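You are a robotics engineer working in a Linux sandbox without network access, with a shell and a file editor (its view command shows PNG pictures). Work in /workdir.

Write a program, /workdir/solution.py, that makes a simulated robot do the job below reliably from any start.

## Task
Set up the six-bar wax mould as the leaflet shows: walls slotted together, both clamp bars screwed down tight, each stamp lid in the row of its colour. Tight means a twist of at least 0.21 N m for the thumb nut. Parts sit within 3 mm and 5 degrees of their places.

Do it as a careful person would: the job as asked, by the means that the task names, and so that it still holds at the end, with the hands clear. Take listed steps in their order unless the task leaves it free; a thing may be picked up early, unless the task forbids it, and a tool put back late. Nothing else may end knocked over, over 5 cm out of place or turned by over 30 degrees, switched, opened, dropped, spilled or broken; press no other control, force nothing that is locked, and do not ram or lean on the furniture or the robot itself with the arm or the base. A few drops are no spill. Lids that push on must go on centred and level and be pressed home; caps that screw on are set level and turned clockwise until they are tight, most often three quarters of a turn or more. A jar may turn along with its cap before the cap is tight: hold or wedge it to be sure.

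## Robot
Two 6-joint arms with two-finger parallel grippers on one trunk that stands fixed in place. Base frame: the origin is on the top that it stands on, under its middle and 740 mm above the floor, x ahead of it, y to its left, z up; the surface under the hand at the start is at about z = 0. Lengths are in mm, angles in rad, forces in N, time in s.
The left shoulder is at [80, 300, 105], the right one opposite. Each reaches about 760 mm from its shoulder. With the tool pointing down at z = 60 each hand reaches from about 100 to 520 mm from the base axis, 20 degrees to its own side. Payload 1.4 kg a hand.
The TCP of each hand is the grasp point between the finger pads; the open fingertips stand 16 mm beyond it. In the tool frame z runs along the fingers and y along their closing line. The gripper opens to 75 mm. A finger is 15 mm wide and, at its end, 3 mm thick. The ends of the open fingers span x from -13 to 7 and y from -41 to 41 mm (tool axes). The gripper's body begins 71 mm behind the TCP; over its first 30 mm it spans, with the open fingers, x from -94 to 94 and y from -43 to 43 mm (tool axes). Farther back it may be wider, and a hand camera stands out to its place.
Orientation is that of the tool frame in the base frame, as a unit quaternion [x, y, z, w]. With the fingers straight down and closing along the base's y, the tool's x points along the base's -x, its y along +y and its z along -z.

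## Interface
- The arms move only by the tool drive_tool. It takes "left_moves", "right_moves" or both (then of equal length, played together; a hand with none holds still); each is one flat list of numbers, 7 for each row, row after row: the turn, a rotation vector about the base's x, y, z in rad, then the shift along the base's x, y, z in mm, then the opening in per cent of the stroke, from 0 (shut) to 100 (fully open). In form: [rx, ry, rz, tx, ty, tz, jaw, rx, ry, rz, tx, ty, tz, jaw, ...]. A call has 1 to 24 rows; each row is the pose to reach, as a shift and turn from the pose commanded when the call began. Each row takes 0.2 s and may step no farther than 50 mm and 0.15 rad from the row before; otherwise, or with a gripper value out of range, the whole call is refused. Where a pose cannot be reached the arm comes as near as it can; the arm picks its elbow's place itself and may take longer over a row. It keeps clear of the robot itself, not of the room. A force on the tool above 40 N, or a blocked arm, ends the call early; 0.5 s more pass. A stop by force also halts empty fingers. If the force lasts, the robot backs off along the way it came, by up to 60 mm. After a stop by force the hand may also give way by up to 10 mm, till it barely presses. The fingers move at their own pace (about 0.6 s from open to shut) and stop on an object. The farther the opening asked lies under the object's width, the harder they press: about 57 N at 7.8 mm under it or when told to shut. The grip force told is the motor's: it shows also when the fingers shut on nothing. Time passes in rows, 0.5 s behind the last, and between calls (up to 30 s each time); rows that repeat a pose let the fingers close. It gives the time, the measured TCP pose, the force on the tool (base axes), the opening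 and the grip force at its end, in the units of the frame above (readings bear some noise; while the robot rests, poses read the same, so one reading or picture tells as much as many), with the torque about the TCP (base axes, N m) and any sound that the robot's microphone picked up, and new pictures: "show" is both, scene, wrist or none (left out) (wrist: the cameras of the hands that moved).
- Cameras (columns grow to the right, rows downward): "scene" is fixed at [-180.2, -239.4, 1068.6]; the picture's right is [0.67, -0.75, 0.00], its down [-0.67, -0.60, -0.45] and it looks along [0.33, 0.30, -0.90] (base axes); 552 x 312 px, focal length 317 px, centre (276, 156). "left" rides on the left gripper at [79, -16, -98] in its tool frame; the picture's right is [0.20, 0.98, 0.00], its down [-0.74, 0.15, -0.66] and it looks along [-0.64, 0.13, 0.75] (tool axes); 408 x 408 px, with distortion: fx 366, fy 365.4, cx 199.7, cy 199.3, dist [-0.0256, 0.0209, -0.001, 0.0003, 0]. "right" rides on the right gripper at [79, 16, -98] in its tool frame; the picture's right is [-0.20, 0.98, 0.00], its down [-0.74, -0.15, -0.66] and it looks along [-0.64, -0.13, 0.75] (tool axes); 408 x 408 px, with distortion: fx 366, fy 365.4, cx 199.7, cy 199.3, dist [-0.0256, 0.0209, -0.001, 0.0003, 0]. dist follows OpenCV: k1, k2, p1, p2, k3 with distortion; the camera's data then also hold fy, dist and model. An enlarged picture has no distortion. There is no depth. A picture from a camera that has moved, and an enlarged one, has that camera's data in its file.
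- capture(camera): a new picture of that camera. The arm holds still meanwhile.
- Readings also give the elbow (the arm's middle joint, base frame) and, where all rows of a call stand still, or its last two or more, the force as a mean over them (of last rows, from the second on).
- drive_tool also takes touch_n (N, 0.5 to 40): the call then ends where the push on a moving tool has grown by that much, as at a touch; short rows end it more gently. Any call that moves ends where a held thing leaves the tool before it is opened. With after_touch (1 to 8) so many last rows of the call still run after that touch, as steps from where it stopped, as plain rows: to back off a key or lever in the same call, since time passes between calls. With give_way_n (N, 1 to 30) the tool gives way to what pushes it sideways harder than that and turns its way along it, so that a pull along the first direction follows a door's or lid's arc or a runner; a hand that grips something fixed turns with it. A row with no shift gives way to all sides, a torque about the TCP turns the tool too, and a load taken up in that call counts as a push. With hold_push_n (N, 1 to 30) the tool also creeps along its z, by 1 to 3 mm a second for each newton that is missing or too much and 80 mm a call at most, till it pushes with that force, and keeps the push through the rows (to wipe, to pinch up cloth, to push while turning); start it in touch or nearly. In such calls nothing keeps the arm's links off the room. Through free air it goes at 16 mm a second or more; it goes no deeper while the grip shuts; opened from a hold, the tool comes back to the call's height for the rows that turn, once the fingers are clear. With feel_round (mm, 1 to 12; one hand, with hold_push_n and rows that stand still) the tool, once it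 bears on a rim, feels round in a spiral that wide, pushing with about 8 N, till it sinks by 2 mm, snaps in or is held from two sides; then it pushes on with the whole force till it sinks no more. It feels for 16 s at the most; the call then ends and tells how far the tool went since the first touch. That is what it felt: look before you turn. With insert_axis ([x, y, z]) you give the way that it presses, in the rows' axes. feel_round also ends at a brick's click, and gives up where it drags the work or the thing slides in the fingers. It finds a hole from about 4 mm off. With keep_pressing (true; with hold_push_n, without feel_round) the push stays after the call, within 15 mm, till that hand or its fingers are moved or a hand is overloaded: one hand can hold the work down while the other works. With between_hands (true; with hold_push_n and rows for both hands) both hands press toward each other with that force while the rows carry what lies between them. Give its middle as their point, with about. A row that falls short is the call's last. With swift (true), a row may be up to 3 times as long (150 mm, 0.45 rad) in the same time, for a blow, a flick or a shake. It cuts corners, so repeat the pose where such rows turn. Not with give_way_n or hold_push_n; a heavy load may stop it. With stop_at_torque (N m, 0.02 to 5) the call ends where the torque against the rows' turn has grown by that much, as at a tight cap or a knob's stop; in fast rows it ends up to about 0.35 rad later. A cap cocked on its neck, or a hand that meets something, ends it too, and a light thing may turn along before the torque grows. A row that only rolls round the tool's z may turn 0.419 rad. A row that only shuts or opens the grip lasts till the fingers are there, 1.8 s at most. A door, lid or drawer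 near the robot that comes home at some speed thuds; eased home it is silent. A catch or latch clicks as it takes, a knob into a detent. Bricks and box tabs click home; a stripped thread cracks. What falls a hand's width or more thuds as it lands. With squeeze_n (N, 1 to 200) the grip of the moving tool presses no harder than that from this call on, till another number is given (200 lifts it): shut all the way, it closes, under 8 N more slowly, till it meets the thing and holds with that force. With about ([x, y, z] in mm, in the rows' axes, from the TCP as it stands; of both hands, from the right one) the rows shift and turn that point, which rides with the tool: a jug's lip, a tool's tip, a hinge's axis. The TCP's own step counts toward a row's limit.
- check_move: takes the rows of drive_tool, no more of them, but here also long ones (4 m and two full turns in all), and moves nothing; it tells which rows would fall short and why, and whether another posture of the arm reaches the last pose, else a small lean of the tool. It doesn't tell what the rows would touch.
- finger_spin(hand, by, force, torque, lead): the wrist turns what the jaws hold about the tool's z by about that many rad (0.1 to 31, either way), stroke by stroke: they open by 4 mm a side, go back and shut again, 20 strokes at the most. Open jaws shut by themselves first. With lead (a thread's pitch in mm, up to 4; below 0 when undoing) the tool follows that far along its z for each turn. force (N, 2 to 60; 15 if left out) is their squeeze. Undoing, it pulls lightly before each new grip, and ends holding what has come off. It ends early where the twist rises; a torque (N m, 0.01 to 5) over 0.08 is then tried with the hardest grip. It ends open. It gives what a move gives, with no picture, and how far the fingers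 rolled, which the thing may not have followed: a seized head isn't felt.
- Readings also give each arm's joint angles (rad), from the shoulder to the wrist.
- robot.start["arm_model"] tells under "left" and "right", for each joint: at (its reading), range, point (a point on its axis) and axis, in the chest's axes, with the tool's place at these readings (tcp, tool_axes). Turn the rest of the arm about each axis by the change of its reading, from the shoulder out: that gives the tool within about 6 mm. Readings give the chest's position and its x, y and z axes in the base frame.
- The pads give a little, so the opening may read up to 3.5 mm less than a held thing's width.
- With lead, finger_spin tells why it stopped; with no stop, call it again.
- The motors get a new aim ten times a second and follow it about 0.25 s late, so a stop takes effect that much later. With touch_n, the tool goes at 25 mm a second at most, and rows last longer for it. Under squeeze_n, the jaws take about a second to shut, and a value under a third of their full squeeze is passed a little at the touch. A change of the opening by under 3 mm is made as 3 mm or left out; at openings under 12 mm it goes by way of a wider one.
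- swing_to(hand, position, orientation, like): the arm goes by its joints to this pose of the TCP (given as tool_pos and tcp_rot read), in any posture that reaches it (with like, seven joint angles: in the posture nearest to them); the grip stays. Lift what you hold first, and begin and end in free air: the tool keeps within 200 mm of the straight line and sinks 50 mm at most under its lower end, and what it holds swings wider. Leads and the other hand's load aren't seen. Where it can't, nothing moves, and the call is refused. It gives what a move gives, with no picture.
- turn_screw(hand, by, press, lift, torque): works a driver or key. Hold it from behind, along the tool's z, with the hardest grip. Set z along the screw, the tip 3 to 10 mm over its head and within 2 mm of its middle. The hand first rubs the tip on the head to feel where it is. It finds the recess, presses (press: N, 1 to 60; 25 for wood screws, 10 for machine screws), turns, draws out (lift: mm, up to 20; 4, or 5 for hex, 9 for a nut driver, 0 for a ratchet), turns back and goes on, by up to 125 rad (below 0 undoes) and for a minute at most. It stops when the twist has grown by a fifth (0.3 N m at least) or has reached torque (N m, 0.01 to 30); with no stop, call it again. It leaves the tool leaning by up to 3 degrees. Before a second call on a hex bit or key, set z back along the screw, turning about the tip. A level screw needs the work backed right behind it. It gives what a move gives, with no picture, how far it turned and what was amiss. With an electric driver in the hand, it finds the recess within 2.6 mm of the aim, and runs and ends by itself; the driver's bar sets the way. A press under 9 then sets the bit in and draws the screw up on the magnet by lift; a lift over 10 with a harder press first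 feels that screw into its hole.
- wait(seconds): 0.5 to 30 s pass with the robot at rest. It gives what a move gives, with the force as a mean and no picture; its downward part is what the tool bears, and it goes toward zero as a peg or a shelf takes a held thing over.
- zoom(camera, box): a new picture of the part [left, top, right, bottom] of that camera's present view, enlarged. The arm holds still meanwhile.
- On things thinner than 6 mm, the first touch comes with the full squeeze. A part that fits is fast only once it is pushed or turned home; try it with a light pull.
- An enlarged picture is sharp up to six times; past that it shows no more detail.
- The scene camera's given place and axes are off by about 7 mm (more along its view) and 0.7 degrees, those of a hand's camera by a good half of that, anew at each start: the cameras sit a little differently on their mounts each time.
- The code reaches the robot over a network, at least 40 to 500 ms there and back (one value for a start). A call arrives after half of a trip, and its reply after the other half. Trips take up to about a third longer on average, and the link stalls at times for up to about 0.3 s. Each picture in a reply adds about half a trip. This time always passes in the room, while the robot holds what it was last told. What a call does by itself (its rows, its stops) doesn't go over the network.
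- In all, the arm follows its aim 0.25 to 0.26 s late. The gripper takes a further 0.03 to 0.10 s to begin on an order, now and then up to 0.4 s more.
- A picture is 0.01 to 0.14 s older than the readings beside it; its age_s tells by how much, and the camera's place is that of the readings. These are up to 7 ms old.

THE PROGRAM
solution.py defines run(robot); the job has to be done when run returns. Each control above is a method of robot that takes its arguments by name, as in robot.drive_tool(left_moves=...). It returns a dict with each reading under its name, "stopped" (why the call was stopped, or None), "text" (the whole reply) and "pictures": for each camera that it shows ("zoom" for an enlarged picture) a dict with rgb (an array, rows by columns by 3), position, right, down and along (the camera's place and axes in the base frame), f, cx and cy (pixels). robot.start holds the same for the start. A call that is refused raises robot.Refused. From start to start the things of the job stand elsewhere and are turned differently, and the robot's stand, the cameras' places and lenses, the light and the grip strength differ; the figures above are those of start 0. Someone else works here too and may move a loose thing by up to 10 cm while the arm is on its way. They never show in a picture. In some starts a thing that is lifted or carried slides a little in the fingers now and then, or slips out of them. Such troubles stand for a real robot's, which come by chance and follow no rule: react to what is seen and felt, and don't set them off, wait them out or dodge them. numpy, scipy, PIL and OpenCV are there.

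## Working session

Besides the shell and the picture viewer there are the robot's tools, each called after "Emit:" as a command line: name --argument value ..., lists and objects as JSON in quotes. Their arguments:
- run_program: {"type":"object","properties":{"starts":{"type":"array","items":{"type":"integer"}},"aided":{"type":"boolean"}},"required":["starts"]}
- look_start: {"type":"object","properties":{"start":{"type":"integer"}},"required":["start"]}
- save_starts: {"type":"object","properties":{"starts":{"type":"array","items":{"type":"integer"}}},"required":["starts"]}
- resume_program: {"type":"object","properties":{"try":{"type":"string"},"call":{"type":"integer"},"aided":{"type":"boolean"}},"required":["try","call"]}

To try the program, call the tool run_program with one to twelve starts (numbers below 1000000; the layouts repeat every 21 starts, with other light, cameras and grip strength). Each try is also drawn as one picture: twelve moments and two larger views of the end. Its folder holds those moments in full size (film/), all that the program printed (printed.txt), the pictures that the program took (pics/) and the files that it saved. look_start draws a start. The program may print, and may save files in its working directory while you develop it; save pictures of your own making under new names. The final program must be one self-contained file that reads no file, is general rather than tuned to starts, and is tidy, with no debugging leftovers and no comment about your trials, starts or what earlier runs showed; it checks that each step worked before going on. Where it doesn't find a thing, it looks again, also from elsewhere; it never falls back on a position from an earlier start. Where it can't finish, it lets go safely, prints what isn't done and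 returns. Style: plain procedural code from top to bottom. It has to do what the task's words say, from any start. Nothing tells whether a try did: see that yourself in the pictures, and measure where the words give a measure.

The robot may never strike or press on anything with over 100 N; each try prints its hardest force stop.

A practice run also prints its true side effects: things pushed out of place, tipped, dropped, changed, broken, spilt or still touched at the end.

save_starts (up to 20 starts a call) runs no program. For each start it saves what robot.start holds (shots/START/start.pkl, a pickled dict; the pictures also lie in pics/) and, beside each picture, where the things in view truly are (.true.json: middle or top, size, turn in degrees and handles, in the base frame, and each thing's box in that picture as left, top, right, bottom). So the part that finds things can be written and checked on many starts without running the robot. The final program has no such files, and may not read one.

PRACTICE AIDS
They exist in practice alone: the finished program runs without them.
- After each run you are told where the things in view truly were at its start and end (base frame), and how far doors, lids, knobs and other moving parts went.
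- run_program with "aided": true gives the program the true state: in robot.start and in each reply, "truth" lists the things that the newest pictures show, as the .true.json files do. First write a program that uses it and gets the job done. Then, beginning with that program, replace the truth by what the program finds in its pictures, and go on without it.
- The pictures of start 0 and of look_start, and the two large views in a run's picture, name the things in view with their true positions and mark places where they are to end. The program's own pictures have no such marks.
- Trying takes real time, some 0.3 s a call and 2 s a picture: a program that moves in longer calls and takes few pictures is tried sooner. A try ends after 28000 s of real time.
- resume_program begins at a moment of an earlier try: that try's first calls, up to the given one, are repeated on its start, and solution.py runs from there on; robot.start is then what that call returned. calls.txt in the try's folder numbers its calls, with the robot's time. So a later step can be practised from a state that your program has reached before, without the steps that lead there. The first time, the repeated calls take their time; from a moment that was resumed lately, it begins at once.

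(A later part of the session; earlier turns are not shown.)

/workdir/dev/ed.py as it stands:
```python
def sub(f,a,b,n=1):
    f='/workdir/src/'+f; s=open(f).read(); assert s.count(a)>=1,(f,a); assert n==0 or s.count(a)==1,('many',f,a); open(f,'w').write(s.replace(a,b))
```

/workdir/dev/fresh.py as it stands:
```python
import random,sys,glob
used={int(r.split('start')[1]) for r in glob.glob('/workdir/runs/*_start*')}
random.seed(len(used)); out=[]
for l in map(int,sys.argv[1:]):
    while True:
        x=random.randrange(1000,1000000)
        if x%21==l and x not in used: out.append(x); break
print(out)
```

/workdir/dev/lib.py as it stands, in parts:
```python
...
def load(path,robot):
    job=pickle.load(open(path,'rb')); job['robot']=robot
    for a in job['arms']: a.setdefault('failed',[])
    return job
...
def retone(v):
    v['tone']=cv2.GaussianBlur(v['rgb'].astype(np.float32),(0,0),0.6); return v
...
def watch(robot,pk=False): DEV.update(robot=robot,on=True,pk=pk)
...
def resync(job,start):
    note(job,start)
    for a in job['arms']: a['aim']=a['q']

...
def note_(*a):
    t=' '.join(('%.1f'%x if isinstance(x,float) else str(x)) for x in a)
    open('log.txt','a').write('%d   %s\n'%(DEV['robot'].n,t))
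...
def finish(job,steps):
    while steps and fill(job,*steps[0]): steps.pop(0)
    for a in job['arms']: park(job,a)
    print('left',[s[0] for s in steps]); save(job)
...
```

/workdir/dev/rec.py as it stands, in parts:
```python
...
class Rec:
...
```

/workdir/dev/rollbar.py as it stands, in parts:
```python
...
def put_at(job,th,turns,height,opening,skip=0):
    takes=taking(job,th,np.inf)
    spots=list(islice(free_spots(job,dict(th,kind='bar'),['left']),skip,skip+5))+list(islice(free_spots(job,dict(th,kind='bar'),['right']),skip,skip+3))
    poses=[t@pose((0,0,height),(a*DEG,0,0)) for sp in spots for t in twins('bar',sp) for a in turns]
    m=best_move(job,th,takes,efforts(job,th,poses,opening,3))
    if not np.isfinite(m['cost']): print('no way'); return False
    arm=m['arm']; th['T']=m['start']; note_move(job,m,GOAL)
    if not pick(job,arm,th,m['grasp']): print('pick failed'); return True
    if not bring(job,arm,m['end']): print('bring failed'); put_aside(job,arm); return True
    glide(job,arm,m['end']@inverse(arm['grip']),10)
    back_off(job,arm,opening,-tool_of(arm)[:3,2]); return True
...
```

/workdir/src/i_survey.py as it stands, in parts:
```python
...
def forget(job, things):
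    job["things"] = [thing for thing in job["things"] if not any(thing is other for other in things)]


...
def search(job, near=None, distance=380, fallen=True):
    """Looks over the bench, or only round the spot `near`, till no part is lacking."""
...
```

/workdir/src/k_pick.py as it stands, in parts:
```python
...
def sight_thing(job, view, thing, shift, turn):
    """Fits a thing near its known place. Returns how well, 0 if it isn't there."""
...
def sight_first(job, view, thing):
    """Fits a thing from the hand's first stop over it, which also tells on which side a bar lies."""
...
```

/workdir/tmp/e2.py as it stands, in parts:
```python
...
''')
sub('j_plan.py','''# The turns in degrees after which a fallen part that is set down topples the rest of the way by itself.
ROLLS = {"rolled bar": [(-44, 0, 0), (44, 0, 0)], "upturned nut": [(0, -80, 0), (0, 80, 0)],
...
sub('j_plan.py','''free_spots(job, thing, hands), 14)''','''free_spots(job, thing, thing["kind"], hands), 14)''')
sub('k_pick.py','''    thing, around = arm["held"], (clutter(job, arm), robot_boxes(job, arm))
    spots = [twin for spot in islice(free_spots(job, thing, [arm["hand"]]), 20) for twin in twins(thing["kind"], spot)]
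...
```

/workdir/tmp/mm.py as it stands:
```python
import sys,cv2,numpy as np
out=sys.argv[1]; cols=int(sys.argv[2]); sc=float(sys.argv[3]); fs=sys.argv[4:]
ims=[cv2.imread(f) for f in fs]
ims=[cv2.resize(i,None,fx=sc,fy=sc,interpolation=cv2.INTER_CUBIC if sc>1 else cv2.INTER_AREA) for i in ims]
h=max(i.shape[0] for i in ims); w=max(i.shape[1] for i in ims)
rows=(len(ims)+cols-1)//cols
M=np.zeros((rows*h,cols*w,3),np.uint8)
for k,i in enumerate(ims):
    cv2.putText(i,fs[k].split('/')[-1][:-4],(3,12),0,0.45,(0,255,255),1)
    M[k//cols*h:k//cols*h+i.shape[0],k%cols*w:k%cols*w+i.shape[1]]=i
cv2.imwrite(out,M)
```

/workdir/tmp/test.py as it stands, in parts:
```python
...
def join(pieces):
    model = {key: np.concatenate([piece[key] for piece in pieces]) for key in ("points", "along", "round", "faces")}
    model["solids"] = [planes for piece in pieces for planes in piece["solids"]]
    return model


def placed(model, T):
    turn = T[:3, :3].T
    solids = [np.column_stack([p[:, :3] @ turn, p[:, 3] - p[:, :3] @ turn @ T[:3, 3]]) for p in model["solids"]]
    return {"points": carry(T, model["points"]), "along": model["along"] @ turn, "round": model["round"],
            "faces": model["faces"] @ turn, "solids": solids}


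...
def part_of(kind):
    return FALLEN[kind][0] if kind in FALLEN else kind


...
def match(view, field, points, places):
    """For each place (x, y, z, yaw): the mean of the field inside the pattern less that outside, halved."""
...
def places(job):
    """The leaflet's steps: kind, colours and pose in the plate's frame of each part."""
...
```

```bash
cd /workdir && cat > tmp/t2.py <<'EOF'
import sys; sys.path.insert(0,'/workdir/dev')
import lib
from lib import *
from multiprocessing import Pool
lib.note_=lambda *a: None
def one(f):
    d=pickle.load(open(f,'rb')); v=retone(d['view'])
    if v['opening']>40 or v['opening']<22 or np.abs(d['doubts'][:3,:3]).max()<3.4: return None
    if np.linalg.norm(v['tool'][:3,3]-d['guess'][:3,3])>200: return None
    lib.neighbours=lambda job,thing,T: d['others']
    out=[]
    for kind in ('bar','rolled bar'):
        th=dict(kind=kind,colours=('dark',),T=d['guess'],level=0.0,set=False)
        out.append(float(sight_thing(None,v,th,5,3)))
    return f,d['model'],out
fs=[f[:-len(f.split('_')[-1])-1]+'.pkl' for f in glob.glob('runs/*/fits/*_bar.jpg')+glob.glob('runs/*/fits/*_rolledbar.jpg')]
fs=sorted(f for f in fs if os.path.exists(f)); print(len(fs))
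with Pool(8) as p: R=[r for r in p.map(one,fs) if r]
for r in R: print(r[0][5:],r[1],np.round(r[2],2))
EOF
timeout 500 python3 tmp/t2.py; nproc
```

```text
626
088_start10056/fits/0177_500.pkl bar [1.   0.57]
088_start10056/fits/0206_510.pkl bar [0.98 0.69]
088_start10056/fits/0222_519.pkl bar [0.97 0.62]
088_start196603/fits/0191_497.pkl bar [0.91 0.55]
088_start196603/fits/0218_507.pkl bar [1.   0.58]
088_start196603/fits/0247_517.pkl bar [1.   0.57]
088_start279624/fits/0274_641.pkl bar [1.   0.55]
088_start279624/fits/0301_651.pkl bar [1.   0.59]
088_start279624/fits/0330_661.pkl bar [1.   0.57]
088_start306775/fits/0199_500.pkl bar [0.9 0. ]
088_start306775/fits/0226_510.pkl rolled bar [0. 1.]
088_start306775/fits/0248_520.pkl rolled bar [0. 1.]
088_start347385/fits/0271_486.pkl bar [1.   0.59]
088_start347385/fits/0298_496.pkl bar [1.   0.65]
088_start347385/fits/0330_506.pkl bar [0.96 0.64]
088_start521189/fits/0200_501.pkl bar [1.   0.57]
088_start521189/fits/0226_511.pkl bar [1.   0.57]
088_start521189/fits/0252_521.pkl bar [1.   0.56]
088_start57763/fits/0170_440.pkl bar [1.   0.57]
088_start960083/fits/0196_487.pkl bar [1.   0.56]
088_start960083/fits/0227_499.pkl bar [0.99 0.56]
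088_start960083/fits/0252_509.pkl bar [1.   0.57]
2
```

```bash
cd /workdir && sed -i "s/free_spots(job,dict(th,kind='bar'),/free_spots(job,th,'bar',/g" dev/rollbar.py && cat > solution.py <<'EOF'
import sys; sys.path.insert(0,'/workdir/dev')
import lib
from lib import *
from rec import Rec
def run(robot):
    robot=Rec(robot); robot.n=534; job=load('/workdir/runs/088_start10056/ck_0.pkl',robot); watch(robot,True)
    resync(job,robot.start); job['arms'][0]['jaw']=32.0
    steps=places(job)
    for kind,col,goal in steps[:7]:
        t=next(t for t in job['things'] if t['kind']==kind and not t['set'])
        t['T'],t['set']=job['plate']@goal,True; job['mould']=join([job['mould'],placed(MODELS[kind],goal)])
    th=min([t for t in job['things'] if t['kind']=='bar'],key=lambda t:np.linalg.norm(t['T'][:2,3]-[254,237]))
    forget(job,[th]); search(job,th['T'][:3,3]*[1,1,0])
    finish(job,steps[7:9])
    print([(x['centre'],x['yaw'],x['tilt']) for x in robot.seen if 'bar' in x['name']])
EOF
```

```text
(no output)
```

Emit:
resume_program --try "087_start10056" --call 534 --aided true

```text
start 10056: the program ran to its end; ended at 1138 s after 190 calls; force stops 0; side effects: none; picture: runs/089_start10056/film.png
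truly, at the start (base frame, mm): long mould wall middle [376.0, 512.0, 21.0], turned 0.0 degrees; long mould wall middle [376.0, 548.0, 21.0], turned 0.0 degrees; long mould wall middle [376.0, 584.0, 21.0], turned 0.0 degrees; short mould wall middle [376.0, 620.0, 18.0], turned 0.0 degrees; short mould wall middle [464.0, 842.0, 14.0], turned 131.0 degrees; short mould wall middle [376.0, 692.0, 18.0], turned 0.0 degrees; short mould wall middle [376.0, 728.0, 18.0], turned 0.0 degrees; clamp bar middle [126.0, 467.0, 6.0], turned -175.0 degrees; clamp bar middle [254.0, 237.0, 6.0], turned 95.0 degrees; stamp lid middle [511.0, -16.0, 16.0], turned 6.0 degrees; stamp lid middle [231.0, -161.0, 16.0], turned -156.0 degrees; stamp lid middle [353.0, -154.0, 16.0], turned -73.0 degrees; stamp lid middle [230.0, -13.0, 16.0], turned -38.0 degrees; stamp lid middle [134.0, 126.0, 16.0], turned -109.0 degrees; stamp lid middle [644.0, -59.0, 16.0], turned 139.0 degrees; thumb nut middle [339.0, 25.0, 9.0], turned 130.0 degrees
truly, at the end (base frame, mm): long mould wall middle [465.0, 300.0, 27.0], turned -90.0 degrees; long mould wall middle [402.0, 300.0, 27.0], turned -90.0 degrees; long mould wall middle [339.0, 300.0, 27.0], turned -90.0 degrees; short mould wall middle [402.0, 165.0, 30.0], turned 0.0 degrees; short mould wall middle [402.0, 435.0, 30.0], turned -180.0 degrees; short mould wall middle [402.0, 255.0, 30.0], turned 0.0 degrees; short mould wall middle [402.0, 345.0, 30.0], turned 0.0 degrees; clamp bar middle [479.0, 299.0, 44.0], turned 90.0 degrees; clamp bar middle [323.0, 299.0, 44.0], turned 90.0 degrees; stamp lid middle [511.0, -16.0, 16.0], turned 6.0 degrees; stamp lid middle [231.0, -161.0, 16.0], turned -156.0 degrees; stamp lid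 middle [353.0, -154.0, 16.0], turned -73.0 degrees; stamp lid middle [230.0, -13.0, 16.0], turned -38.0 degrees; stamp lid middle [134.0, 126.0, 16.0], turned -109.0 degrees; stamp lid middle [644.0, -59.0, 16.0], turned 139.0 degrees; thumb nut middle [339.0, 25.0, 9.0], turned 130.0 degrees
551 rolled bar outcome False []
613 rolled bar outcome None [([175.0, 561.0, 6.0], 91.0, 0)]
626 bar outcome False []
629 bar outcome None []
647 STOPPED drive_tool stopped in row 8 (left hand): the held thing left the tool; the commanded pose is now the measured one
649 bar outcome None []
662 bar outcome False []
680 STOPPED drive_tool stopped in row 4 (left hand): the held thing left the tool; the commanded pose is now the measured one
682 bar outcome None []
left []
[([479.0, 299.0, 44.0], 90.0, 0), ([323.0, 299.0, 44.0], 90.0, 180)]
```

```bash
cd /workdir && grep -v "dab\|sighting" runs/089_start10056/log.txt | cut -c1-150; ls runs/089_start10056/pics/*.png | tail -42 | xargs -n1 basename | tr '\n' ' '; python3 tmp/mm.py tmp/a.png 7 0.56 $(ls runs/089_start10056/pics/*.png | tail -42)
```

```text
544   found bar [263.88 233.06   0.  ] -88.9
544   MOVE bar [264. 233.] -> [78.  0.]  cost 1.1 left spot -2 tilt -0 bank 0 head 271 t -0
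551   first [('bar', 0.0), ('rolled bar', 1.0)]
551   BARRED
551   OUTCOME False []
551   MOVE bar [131. 466.] -> [78.  0.]  cost 1.1 left spot -2 tilt -0 bank 0 head 4 t 8
554   first [('bar', 0.99), ('rolled bar', 0.58)]
564   gripped 19.8
574   rim -1.5
578   low [-0.49 -1.12  6.63] 6.8
579   swayed [ 1.35  0.8  -1.12] -0.4
580   swayed [ 0.94  0.79 -1.57] -1.5
588   seen 0.90 0.69 71 [0.52 0.06 0.19] top 0.8
588   OUTCOME True [([479.0, 299.0, 44.0], 89.0, 0)]
588   MOVE rolled bar [261. 236.] -> [-78.   0.]  cost 1.2 left spot -2 tilt 0 bank -0 head 91 t 54
593   first [('bar', 0.0), ('rolled bar', 1.0)]
603   gripped 11.7
613   OUTCOME None [([175.0, 561.0, 6.0], 91.0, 0)]
617   found bar [177.57 562.88   0.  ] 90.0
617   MOVE bar [178. 563.] -> [-78.   0.]  cost 1.0 left spot -2 tilt -0 bank 0 head 90 t 79
621   first [('bar', 1.0), ('rolled bar', 0.58)]
626   OUTCOME False []
626   MOVE bar [177. 562.] -> [-78.   0.]  cost 1.1 left spot -17 tilt 10 bank -0 head 90 t 86
629   first [('bar', 0.0), ('rolled bar', 0.0)]
629   OUTCOME None []
633   found bar [160.41 618.82   0.  ] -89.9
633   MOVE bar [160. 619.] -> [-78.   0.]  cost 1.1 left spot -2 tilt -0 bank 0 head 90 t 92
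637   first [('bar', 0.99), ('rolled bar', 0.58)]
646   gripped 19.8
647 STOPPED stopped in row 8 (left hand): the held thing left the tool; the commanded pose is now the measured one
647   SHORT stopped in row 8 (left hand): the held thing left the tool; the commanded pose is now the measured one [] [ 1.36  0.34  1.44  1.26 -0.    
649   OUTCOME None []
653   found bar [194.19 619.93   0.  ] -90.9
653   MOVE bar [194. 620.] -> [-78.   0.]  cost 1.1 left spot -2 tilt -0 bank 0 head 89 t 105
657   first [('bar', 1.0), ('rolled bar', 0.58)]
662   OUTCOME False []
662   MOVE bar [195. 616.] -> [-78.   0.]  cost 1.0 left spot -17 tilt 10 bank -0 head 89 t 112
665   first [('bar', 1.0), ('rolled bar', 0.61)]
678   gripped 19.1
680 STOPPED stopped in row 4 (left hand): the held thing left the tool; the commanded pose is now the measured one
680   SHORT stopped in row 4 (left hand): the held thing left the tool; the commanded pose is now the measured one [] [-0.02 -0.1   1.86  1.32  0.19  
682   OUTCOME None []
686   found bar [233.23 581.3   11.  ] -71.3
686   MOVE bar [233. 581.] -> [-78.   0.]  cost 0.8 left spot -1 tilt -0 bank 0 head 109 t 129
690   first [('bar', 1.0), ('rolled bar', 0.57)]
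700   gripped 19.8
711   rim 1.3
713   low [0.24 1.3  3.25] 3.3
714   swayed [-1.06  1.72  3.33] 4.5
715   swayed [-1.03  1.23  3.48] 4.1
723   seen 0.98 0.98 144 [-0.26 -0.46 -0.83] top 0.1
723   OUTCOME True [([323.0, 299.0, 44.0], 90.0, 180)]
590_left.png 595_right.png 603_left.png 606_left.png 610_left.png 614_left.png 621_left.png 625_left.png 641_left.png 647_left.png 651_left.png 655_left.png 661_left.png 671_left.png 675_left.png 680_left.png 684_left.png 688_left.png 692_left.png 696_left.png 700_left.png 708_left.png 713_left.png 717_left.png 721_left.png 725_left.png 728_left.png 742_left.png 746_left.png 750_left.png 754_left.png 761_left.png 764_left.png 780_left.png 
```

View /workdir/tmp/a.png

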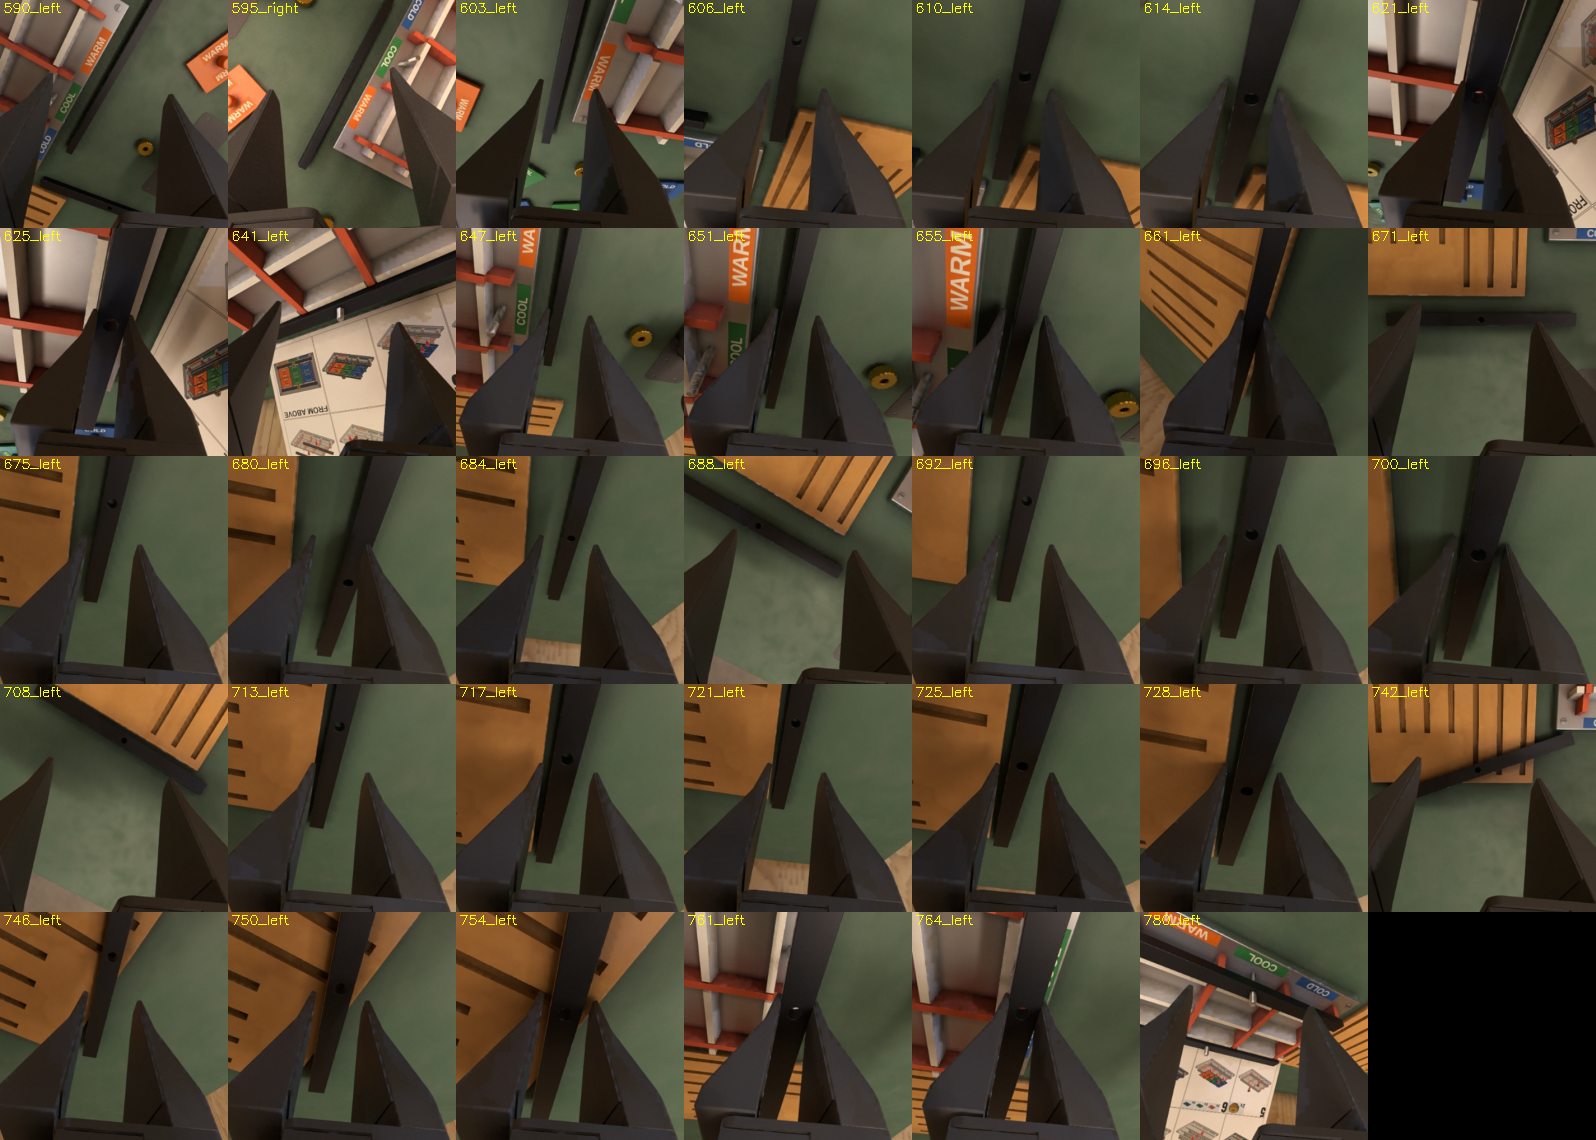

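```bash
cd /workdir && cat > tmp/t3.py <<'EOF'
import glob,re,collections
G=collections.Counter(); D=collections.Counter(); rows=[]
for f in sorted(glob.glob('runs/0[5-9]*/log.txt')):
    kind=None; g=None
    for l in open(f):
        m=re.match(r'(\d+)\s+MOVE ([a-z ]+?) \[',l)
        if m: kind=m[2]; g=None
        m=re.match(r'(\d+)\s+gripped ([\d.]+)',l)
        if m: G[kind]+=1; g=(int(m[1]),float(m[2]))
        m=re.match(r'(\d+) STOPPED.*row (\d+).*left the tool',l)
        if m and g: D[kind]+=1; rows.append((f.split('/')[1],kind,int(m[1])-g[0],m[2],g[1]))
for k in G: print(k,G[k],D[k])
for r in rows: print(*r)
EOF
python3 tmp/t3.py
```

```text
long wall 256 5
short wall 316 6
bar 174 5
nut 185 10
lid 406 3
rolled nut 10 0
upturned nut 3 0
None 12 0
flat long wall 11 0
flat short wall 19 0
rolled bar 3 1
050_start108 short wall 1 5 7.4
050_start108 nut 1 6 25.3
050_start108 lid 1 9 16.6
050_start111 long wall 1 5 7.6
050_start111 short wall 1 5 7.5
056_start117 long wall 1 6 7.4
056_start123 long wall 1 7 7.8
056_start125 nut 1 7 26.2
056_start128 long wall 1 6 7.7
056_start128 lid 3 14 16.5
067_start252 short wall 1 5 7.3
067_start287 nut 125 6 26.7
067_start294 bar 1 6 19.9
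067_start294 nut 1 9 25.5
068_start319 lid 1 7 16.6
069_start301 short wall 1 6 7.2
069_start301 bar 1 5 19.2
069_start304 nut 121 2 25.2
069_start309 nut 122 2 25.1
069_start332 long wall 1 5 7.7
075_start641865 short wall 2 6 7.6
078_start641865 nut 174 2 26.0
081_start430 short wall 1 5 7.5
081_start431 bar 1 5 19.2
081_start431 nut 72 18 26.9
081_start431 nut 77 11 26.9
081_start431 nut 89 13 26.9
088_start306775 rolled bar 1 5 11.8
089_start10056 bar 1 8 19.8
089_start10056 bar 2 4 19.1
```

```bash
cd /workdir && python3 dev/build.py && diff tmp/final_087.py solution.py; grep -c note_ solution.py; python3 dev/fresh.py 18 1 2 4 6 8 10 12 13 15 17 20
```

```text
unused: [] twice: ['ROLLS', 'MODELS']
2183 lines; longest 120
384c384
< def bar_model():
---
> def bar_model(half_width, height, *marks):
386c386
<     edges = prism(oblong(147, 9.95), 0, 12)
---
>     edges = prism(oblong(147, half_width - 0.05), 0, height)
389c389
<     return join([edges, drawn(circle(5.0), 12), block((-147, 147), (-10, 10), (0, 12))])
---
>     return join([edges, *marks, block((-147, 147), (-half_width, half_width), (0, height))])
406c406
<           "bar": bar_model(), "nut": nut_model(), "lid": lid_model()}
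---
>           "bar": bar_model(10, 12, drawn(circle(5.0), 12)), "nut": nut_model(), "lid": lid_model()}
411a412
>           "rolled bar": ("bar", pose((0, 6, 10), (np.pi / 2, 0, 0))),
416a418
> MODELS["rolled bar"] = bar_model(6, 20)
419c421
< SYMMETRY = dict.fromkeys(MODELS, 180) | dict.fromkeys(FALLEN, 360) | {"nut": 15, "upturned nut": 15}
---
> SYMMETRY = dict.fromkeys(MODELS, 180) | dict.fromkeys(FALLEN, 360) | {"rolled bar": 180, "nut": 15, "upturned nut": 15}
423,424c425,426
<           "flat long wall": 34.0, "flat short wall": 28.0, "upturned nut": 27.0, "rolled nut": 27.0,
<           "leaning nut": 27.0}
---
>           "flat long wall": 34.0, "flat short wall": 28.0, "rolled bar": 12.0,
>           "upturned nut": 27.0, "rolled nut": 27.0, "leaning nut": 27.0}
568a571
>     "rolled bar": [((-147, 147), (-6, 6), (0, 20))],
1053a1057
>             "rolled bar": pattern(147, 9, 10, 6),
1144c1148
<         "flat long wall": (0.62, 0.5, 1.3), "flat short wall": (0.62, 0.5, 1.3),
---
>         "flat long wall": (0.62, 0.5, 1.3), "flat short wall": (0.62, 0.5, 1.3), "rolled bar": (0.67, 0.5, 1.35),
1413,1414c1417,1418
<                "flat long wall": 2.0, "flat short wall": 2.0, "upturned nut": 2.0, "rolled nut": 5.0,
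<                "leaning nut": 5.0}
---
>                "flat long wall": 2.0, "flat short wall": 2.0, "rolled bar": 11.0,
>                "upturned nut": 2.0, "rolled nut": 5.0, "leaning nut": 5.0}
1416,1417c1420,1421
<               "flat long wall": (20, 70, 90), "flat short wall": (16, 31.5, 47), "rolled nut": (0,),
<               "leaning nut": (0,)}
---
>               "flat long wall": (20, 70, 90), "flat short wall": (16, 31.5, 47), "rolled bar": (0, 20, 45, 80),
>               "rolled nut": (0,), "leaning nut": (0,)}
1420d1423
< ROLLS = {"upturned nut": (-80, 80), "rolled nut": (-80,), "leaning nut": (-47,)}
1422a1426,1430
> # How a fallen part is set down so that it topples the rest of the way by itself.
> ROLLS = {kind: [pose(turn=(0, angle * DEG, 0)) for angle in angles]
>          for kind, angles in (("upturned nut", (-80, 80)), ("rolled nut", (-80,)), ("leaning nut", (-47,)))}
> ROLLS["rolled bar"] = [pose((0, 14 * side, 0), (44 * DEG * side, 0, 0)) for side in (1, -1)]
> 
1545,1547c1553,1555
<     """The efforts of setting a fallen nut down upright, or nearer to it; a flat wall is handed over instead."""
<     kind = thing["kind"]
<     if part_of(kind) in WALLS:
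---
>     """The efforts of setting a fallen part down upright, or nearer to it; a flat wall is handed over instead."""
>     kind, part = thing["kind"], part_of(thing["kind"])
>     if part in WALLS:
1550,1555c1558,1563
<     rolls = [pose(turn=(0, angle * DEG, 0)) for angle in ROLLS[kind]]
<     rolls = [raised(roll, -carry(roll, part_points(kind))[:, 2].min()) for roll in rolls]
<     spots = [spot for hand in HANDS for spot in islice(free_spots(job, dict(thing, kind="nut"), [hand]), 2)]
<     poses = [T @ roll for spot in spots for T in twins("nut", spot)[::2] for roll in rolls]
<     steep = [abs(grasp[2, 0]) > 0.5 for grasp, _ in grasps(kind)]
<     return efforts(job, thing, poses, opening_for(kind) - 2, 8, steep)
---
>     rolls = [raised(roll, -carry(roll, part_points(kind))[:, 2].min()) for roll in ROLLS[kind]]
>     count, skip = (2, 2) if part == "nut" else (6, 1)
>     spots = [spot for hand in HANDS for spot in islice(free_spots(job, thing, part, [hand]), count)]
>     poses = [T @ roll for spot in spots or [thing["T"]] for T in twins(part, spot)[::skip] for roll in rolls]
>     useful = [part == "bar" or abs(grasp[2, 0]) > 0.5 for grasp, _ in grasps(kind)]
>     return efforts(job, thing, poses, opening_for(kind) - 2, 8, useful)
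1568,1570c1576,1577
< def free_spots(job, thing, hands):
<     """Poses on the bench with room round the thing, the handiest for these hands first."""
<     kind = thing["kind"]
---
> def free_spots(job, thing, kind, hands):
>     """Poses on the bench with room round the thing when it lies as this kind, the handiest for these hands first."""
1589c1596
<     for spot in islice(free_spots(job, thing, hands), 14):
---
>     for spot in islice(free_spots(job, thing, thing["kind"], hands), 14):
1628c1635
<     """Fits a thing near its known place. False if it isn't there."""
---
>     """Fits a thing near its known place. Returns how well, 0 if it isn't there."""
1639c1646
<     across = 0.4 if kind == "bar" and shift > 2 else 0
---
>     across = 0.4 if part_of(kind) == "bar" and shift > 2 else 0
1641,1643c1648,1664
<     if fits:
<         thing["T"] = max(fits, key=lambda found: found["met"] + suits(view, thing, found["T"]) / 2)["T"]
<     return bool(fits)
---
>     if not fits:
>         return 0
>     best = max(fits, key=lambda found: found["met"] + suits(view, thing, found["T"]) / 2)
>     thing["T"] = best["T"]
>     return best["met"]
> 
> 
> def sight_first(job, view, thing):
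>     """Fits a thing from the hand's first stop over it, which also tells on which side a bar lies."""
>     believed, options = dict(thing), []
>     for kind in ("bar", "rolled bar") if part_of(thing["kind"]) == "bar" else (thing["kind"],):
>         thing.update(believed, kind=kind)
>         met = sight_thing(job, view, thing, 5, 3)
>         options.append((met + 0.15 * (kind == believed["kind"]), met, dict(thing)))
>     _, met, seen = max(options, key=lambda option: option[0])
>     thing.update(seen)
>     return met
1716c1737
<     if not sight_thing(job, look(job, arm), thing, 5, 3):
---
>     if not sight_first(job, look(job, arm), thing):
1718c1739
<     if "fall short" in verdict(job, arm, thing["T"] @ grasp):
---
>     if thing["kind"] != kind or "fall short" in verdict(job, arm, thing["T"] @ grasp):
1767c1788,1789
<     back_off(job, arm, opening_for(thing["kind"]))
---
>     closing = tool_of(arm)[:3, 1]
>     back_off(job, arm, opening_for(thing["kind"]), np.cross(closing, np.cross(UP, closing)) / np.hypot(*closing[:2]))
1773,1775c1795,1797
<     thing, around = arm["held"], (clutter(job, arm), robot_boxes(job, arm))
<     spots = [twin for spot in islice(free_spots(job, thing, [arm["hand"]]), 20) for twin in twins(thing["kind"], spot)]
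<     costs = [effort(arm, spot @ inverse(arm["grip"]), around, opening_for(thing["kind"]), 3) for spot in spots]
---
>     kind, around = arm["held"]["kind"], (clutter(job, arm), robot_boxes(job, arm))
>     spots = [T for spot in islice(free_spots(job, arm["held"], kind, [arm["hand"]]), 20) for T in twins(kind, spot)]
>     costs = [effort(arm, spot @ inverse(arm["grip"]), around, opening_for(kind), 3) for spot in spots]
2115c2137,2138
<         if outcome is None and kind != "nut" and np.linalg.norm(gap(thing["T"], job["plate"] @ goal)[:2]) < 25:
---
>         near = np.linalg.norm(gap(thing["T"], job["plate"] @ goal)[:2]) < 25
>         if outcome is None and near and thing["kind"] == kind and kind != "nut":
0
[962175, 104077, 752810, 826039, 436890, 389684, 854626, 356781, 129268, 702444, 412751, 539888]
```

```bash
cd /workdir && cat > tmp/e3.py <<'EOF'
import sys; sys.path.insert(0,'dev')
from ed import sub
sub('k_pick.py','''    believed, options = dict(thing), []
    for kind in ("bar", "rolled bar") if part_of(thing["kind"]) == "bar" else (thing["kind"],):
        thing.update(believed, kind=kind)
        met = sight_thing(job, view, thing, 5, 3)
        options.append((met + 0.15 * (kind == believed["kind"]), met, dict(thing)))
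    note_("first", [(option[2]["kind"], round(float(option[1]), 2)) for option in options])
    _, met, seen = max(options, key=lambda option: option[0])
    thing.update(seen)
    return met
''','''    believed = dict(thing)
    met = sight_thing(job, view, thing, 5, 3)
    if part_of(thing["kind"]) == "bar" and met < 0.85:
        seen = dict(thing)
        thing.update(believed, kind="rolled bar" if thing["kind"] == "bar" else "bar")
        if sight_thing(job, view, thing, 5, 3) > max(met + 0.15, 0.8):
            return True
        thing.update(seen)
    return met > 0
''')
sub('j_plan.py','''# How a fallen part is set down so that it topples the rest of the way by itself.''','''# How a fallen part is turned before it is let go, so that it topples over toward upright.''')
EOF
python3 tmp/e3.py && python3 dev/build.py && grep -c note_ solution.py; cp solution.py tmp/final_090.py; rm -rf src_090; cp -r src src_090; python3 - <<'EOF'
import sys; sys.path.insert(0,'/workdir/dev')
import lib
from lib import *
# the switch, offline
for f,kind in (('runs/089_start10056/fits/'+sorted(x for x in os.listdir('runs/089_start10056/fits') if x.startswith('0551') and x.endswith('pkl'))[0],'bar'),('runs/088_start10056/fits/0177_500.pkl','rolled bar'),('runs/088_start10056/fits/0177_500.pkl','bar')):
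    d=pickle.load(open(f,'rb')); v=retone(d['view']); lib.neighbours=lambda job,thing,T: d['others']
    th=dict(kind=kind,colours=('dark',),T=d['guess'],level=0.0,set=False)
    print(kind,'->',sight_first(None,v,th),th['kind'])
EOF
```

```text
unused: [] twice: ['ROLLS', 'MODELS']
2184 lines; longest 120
0
bar -> True rolled bar
rolled bar -> True bar
bar -> True bar
```

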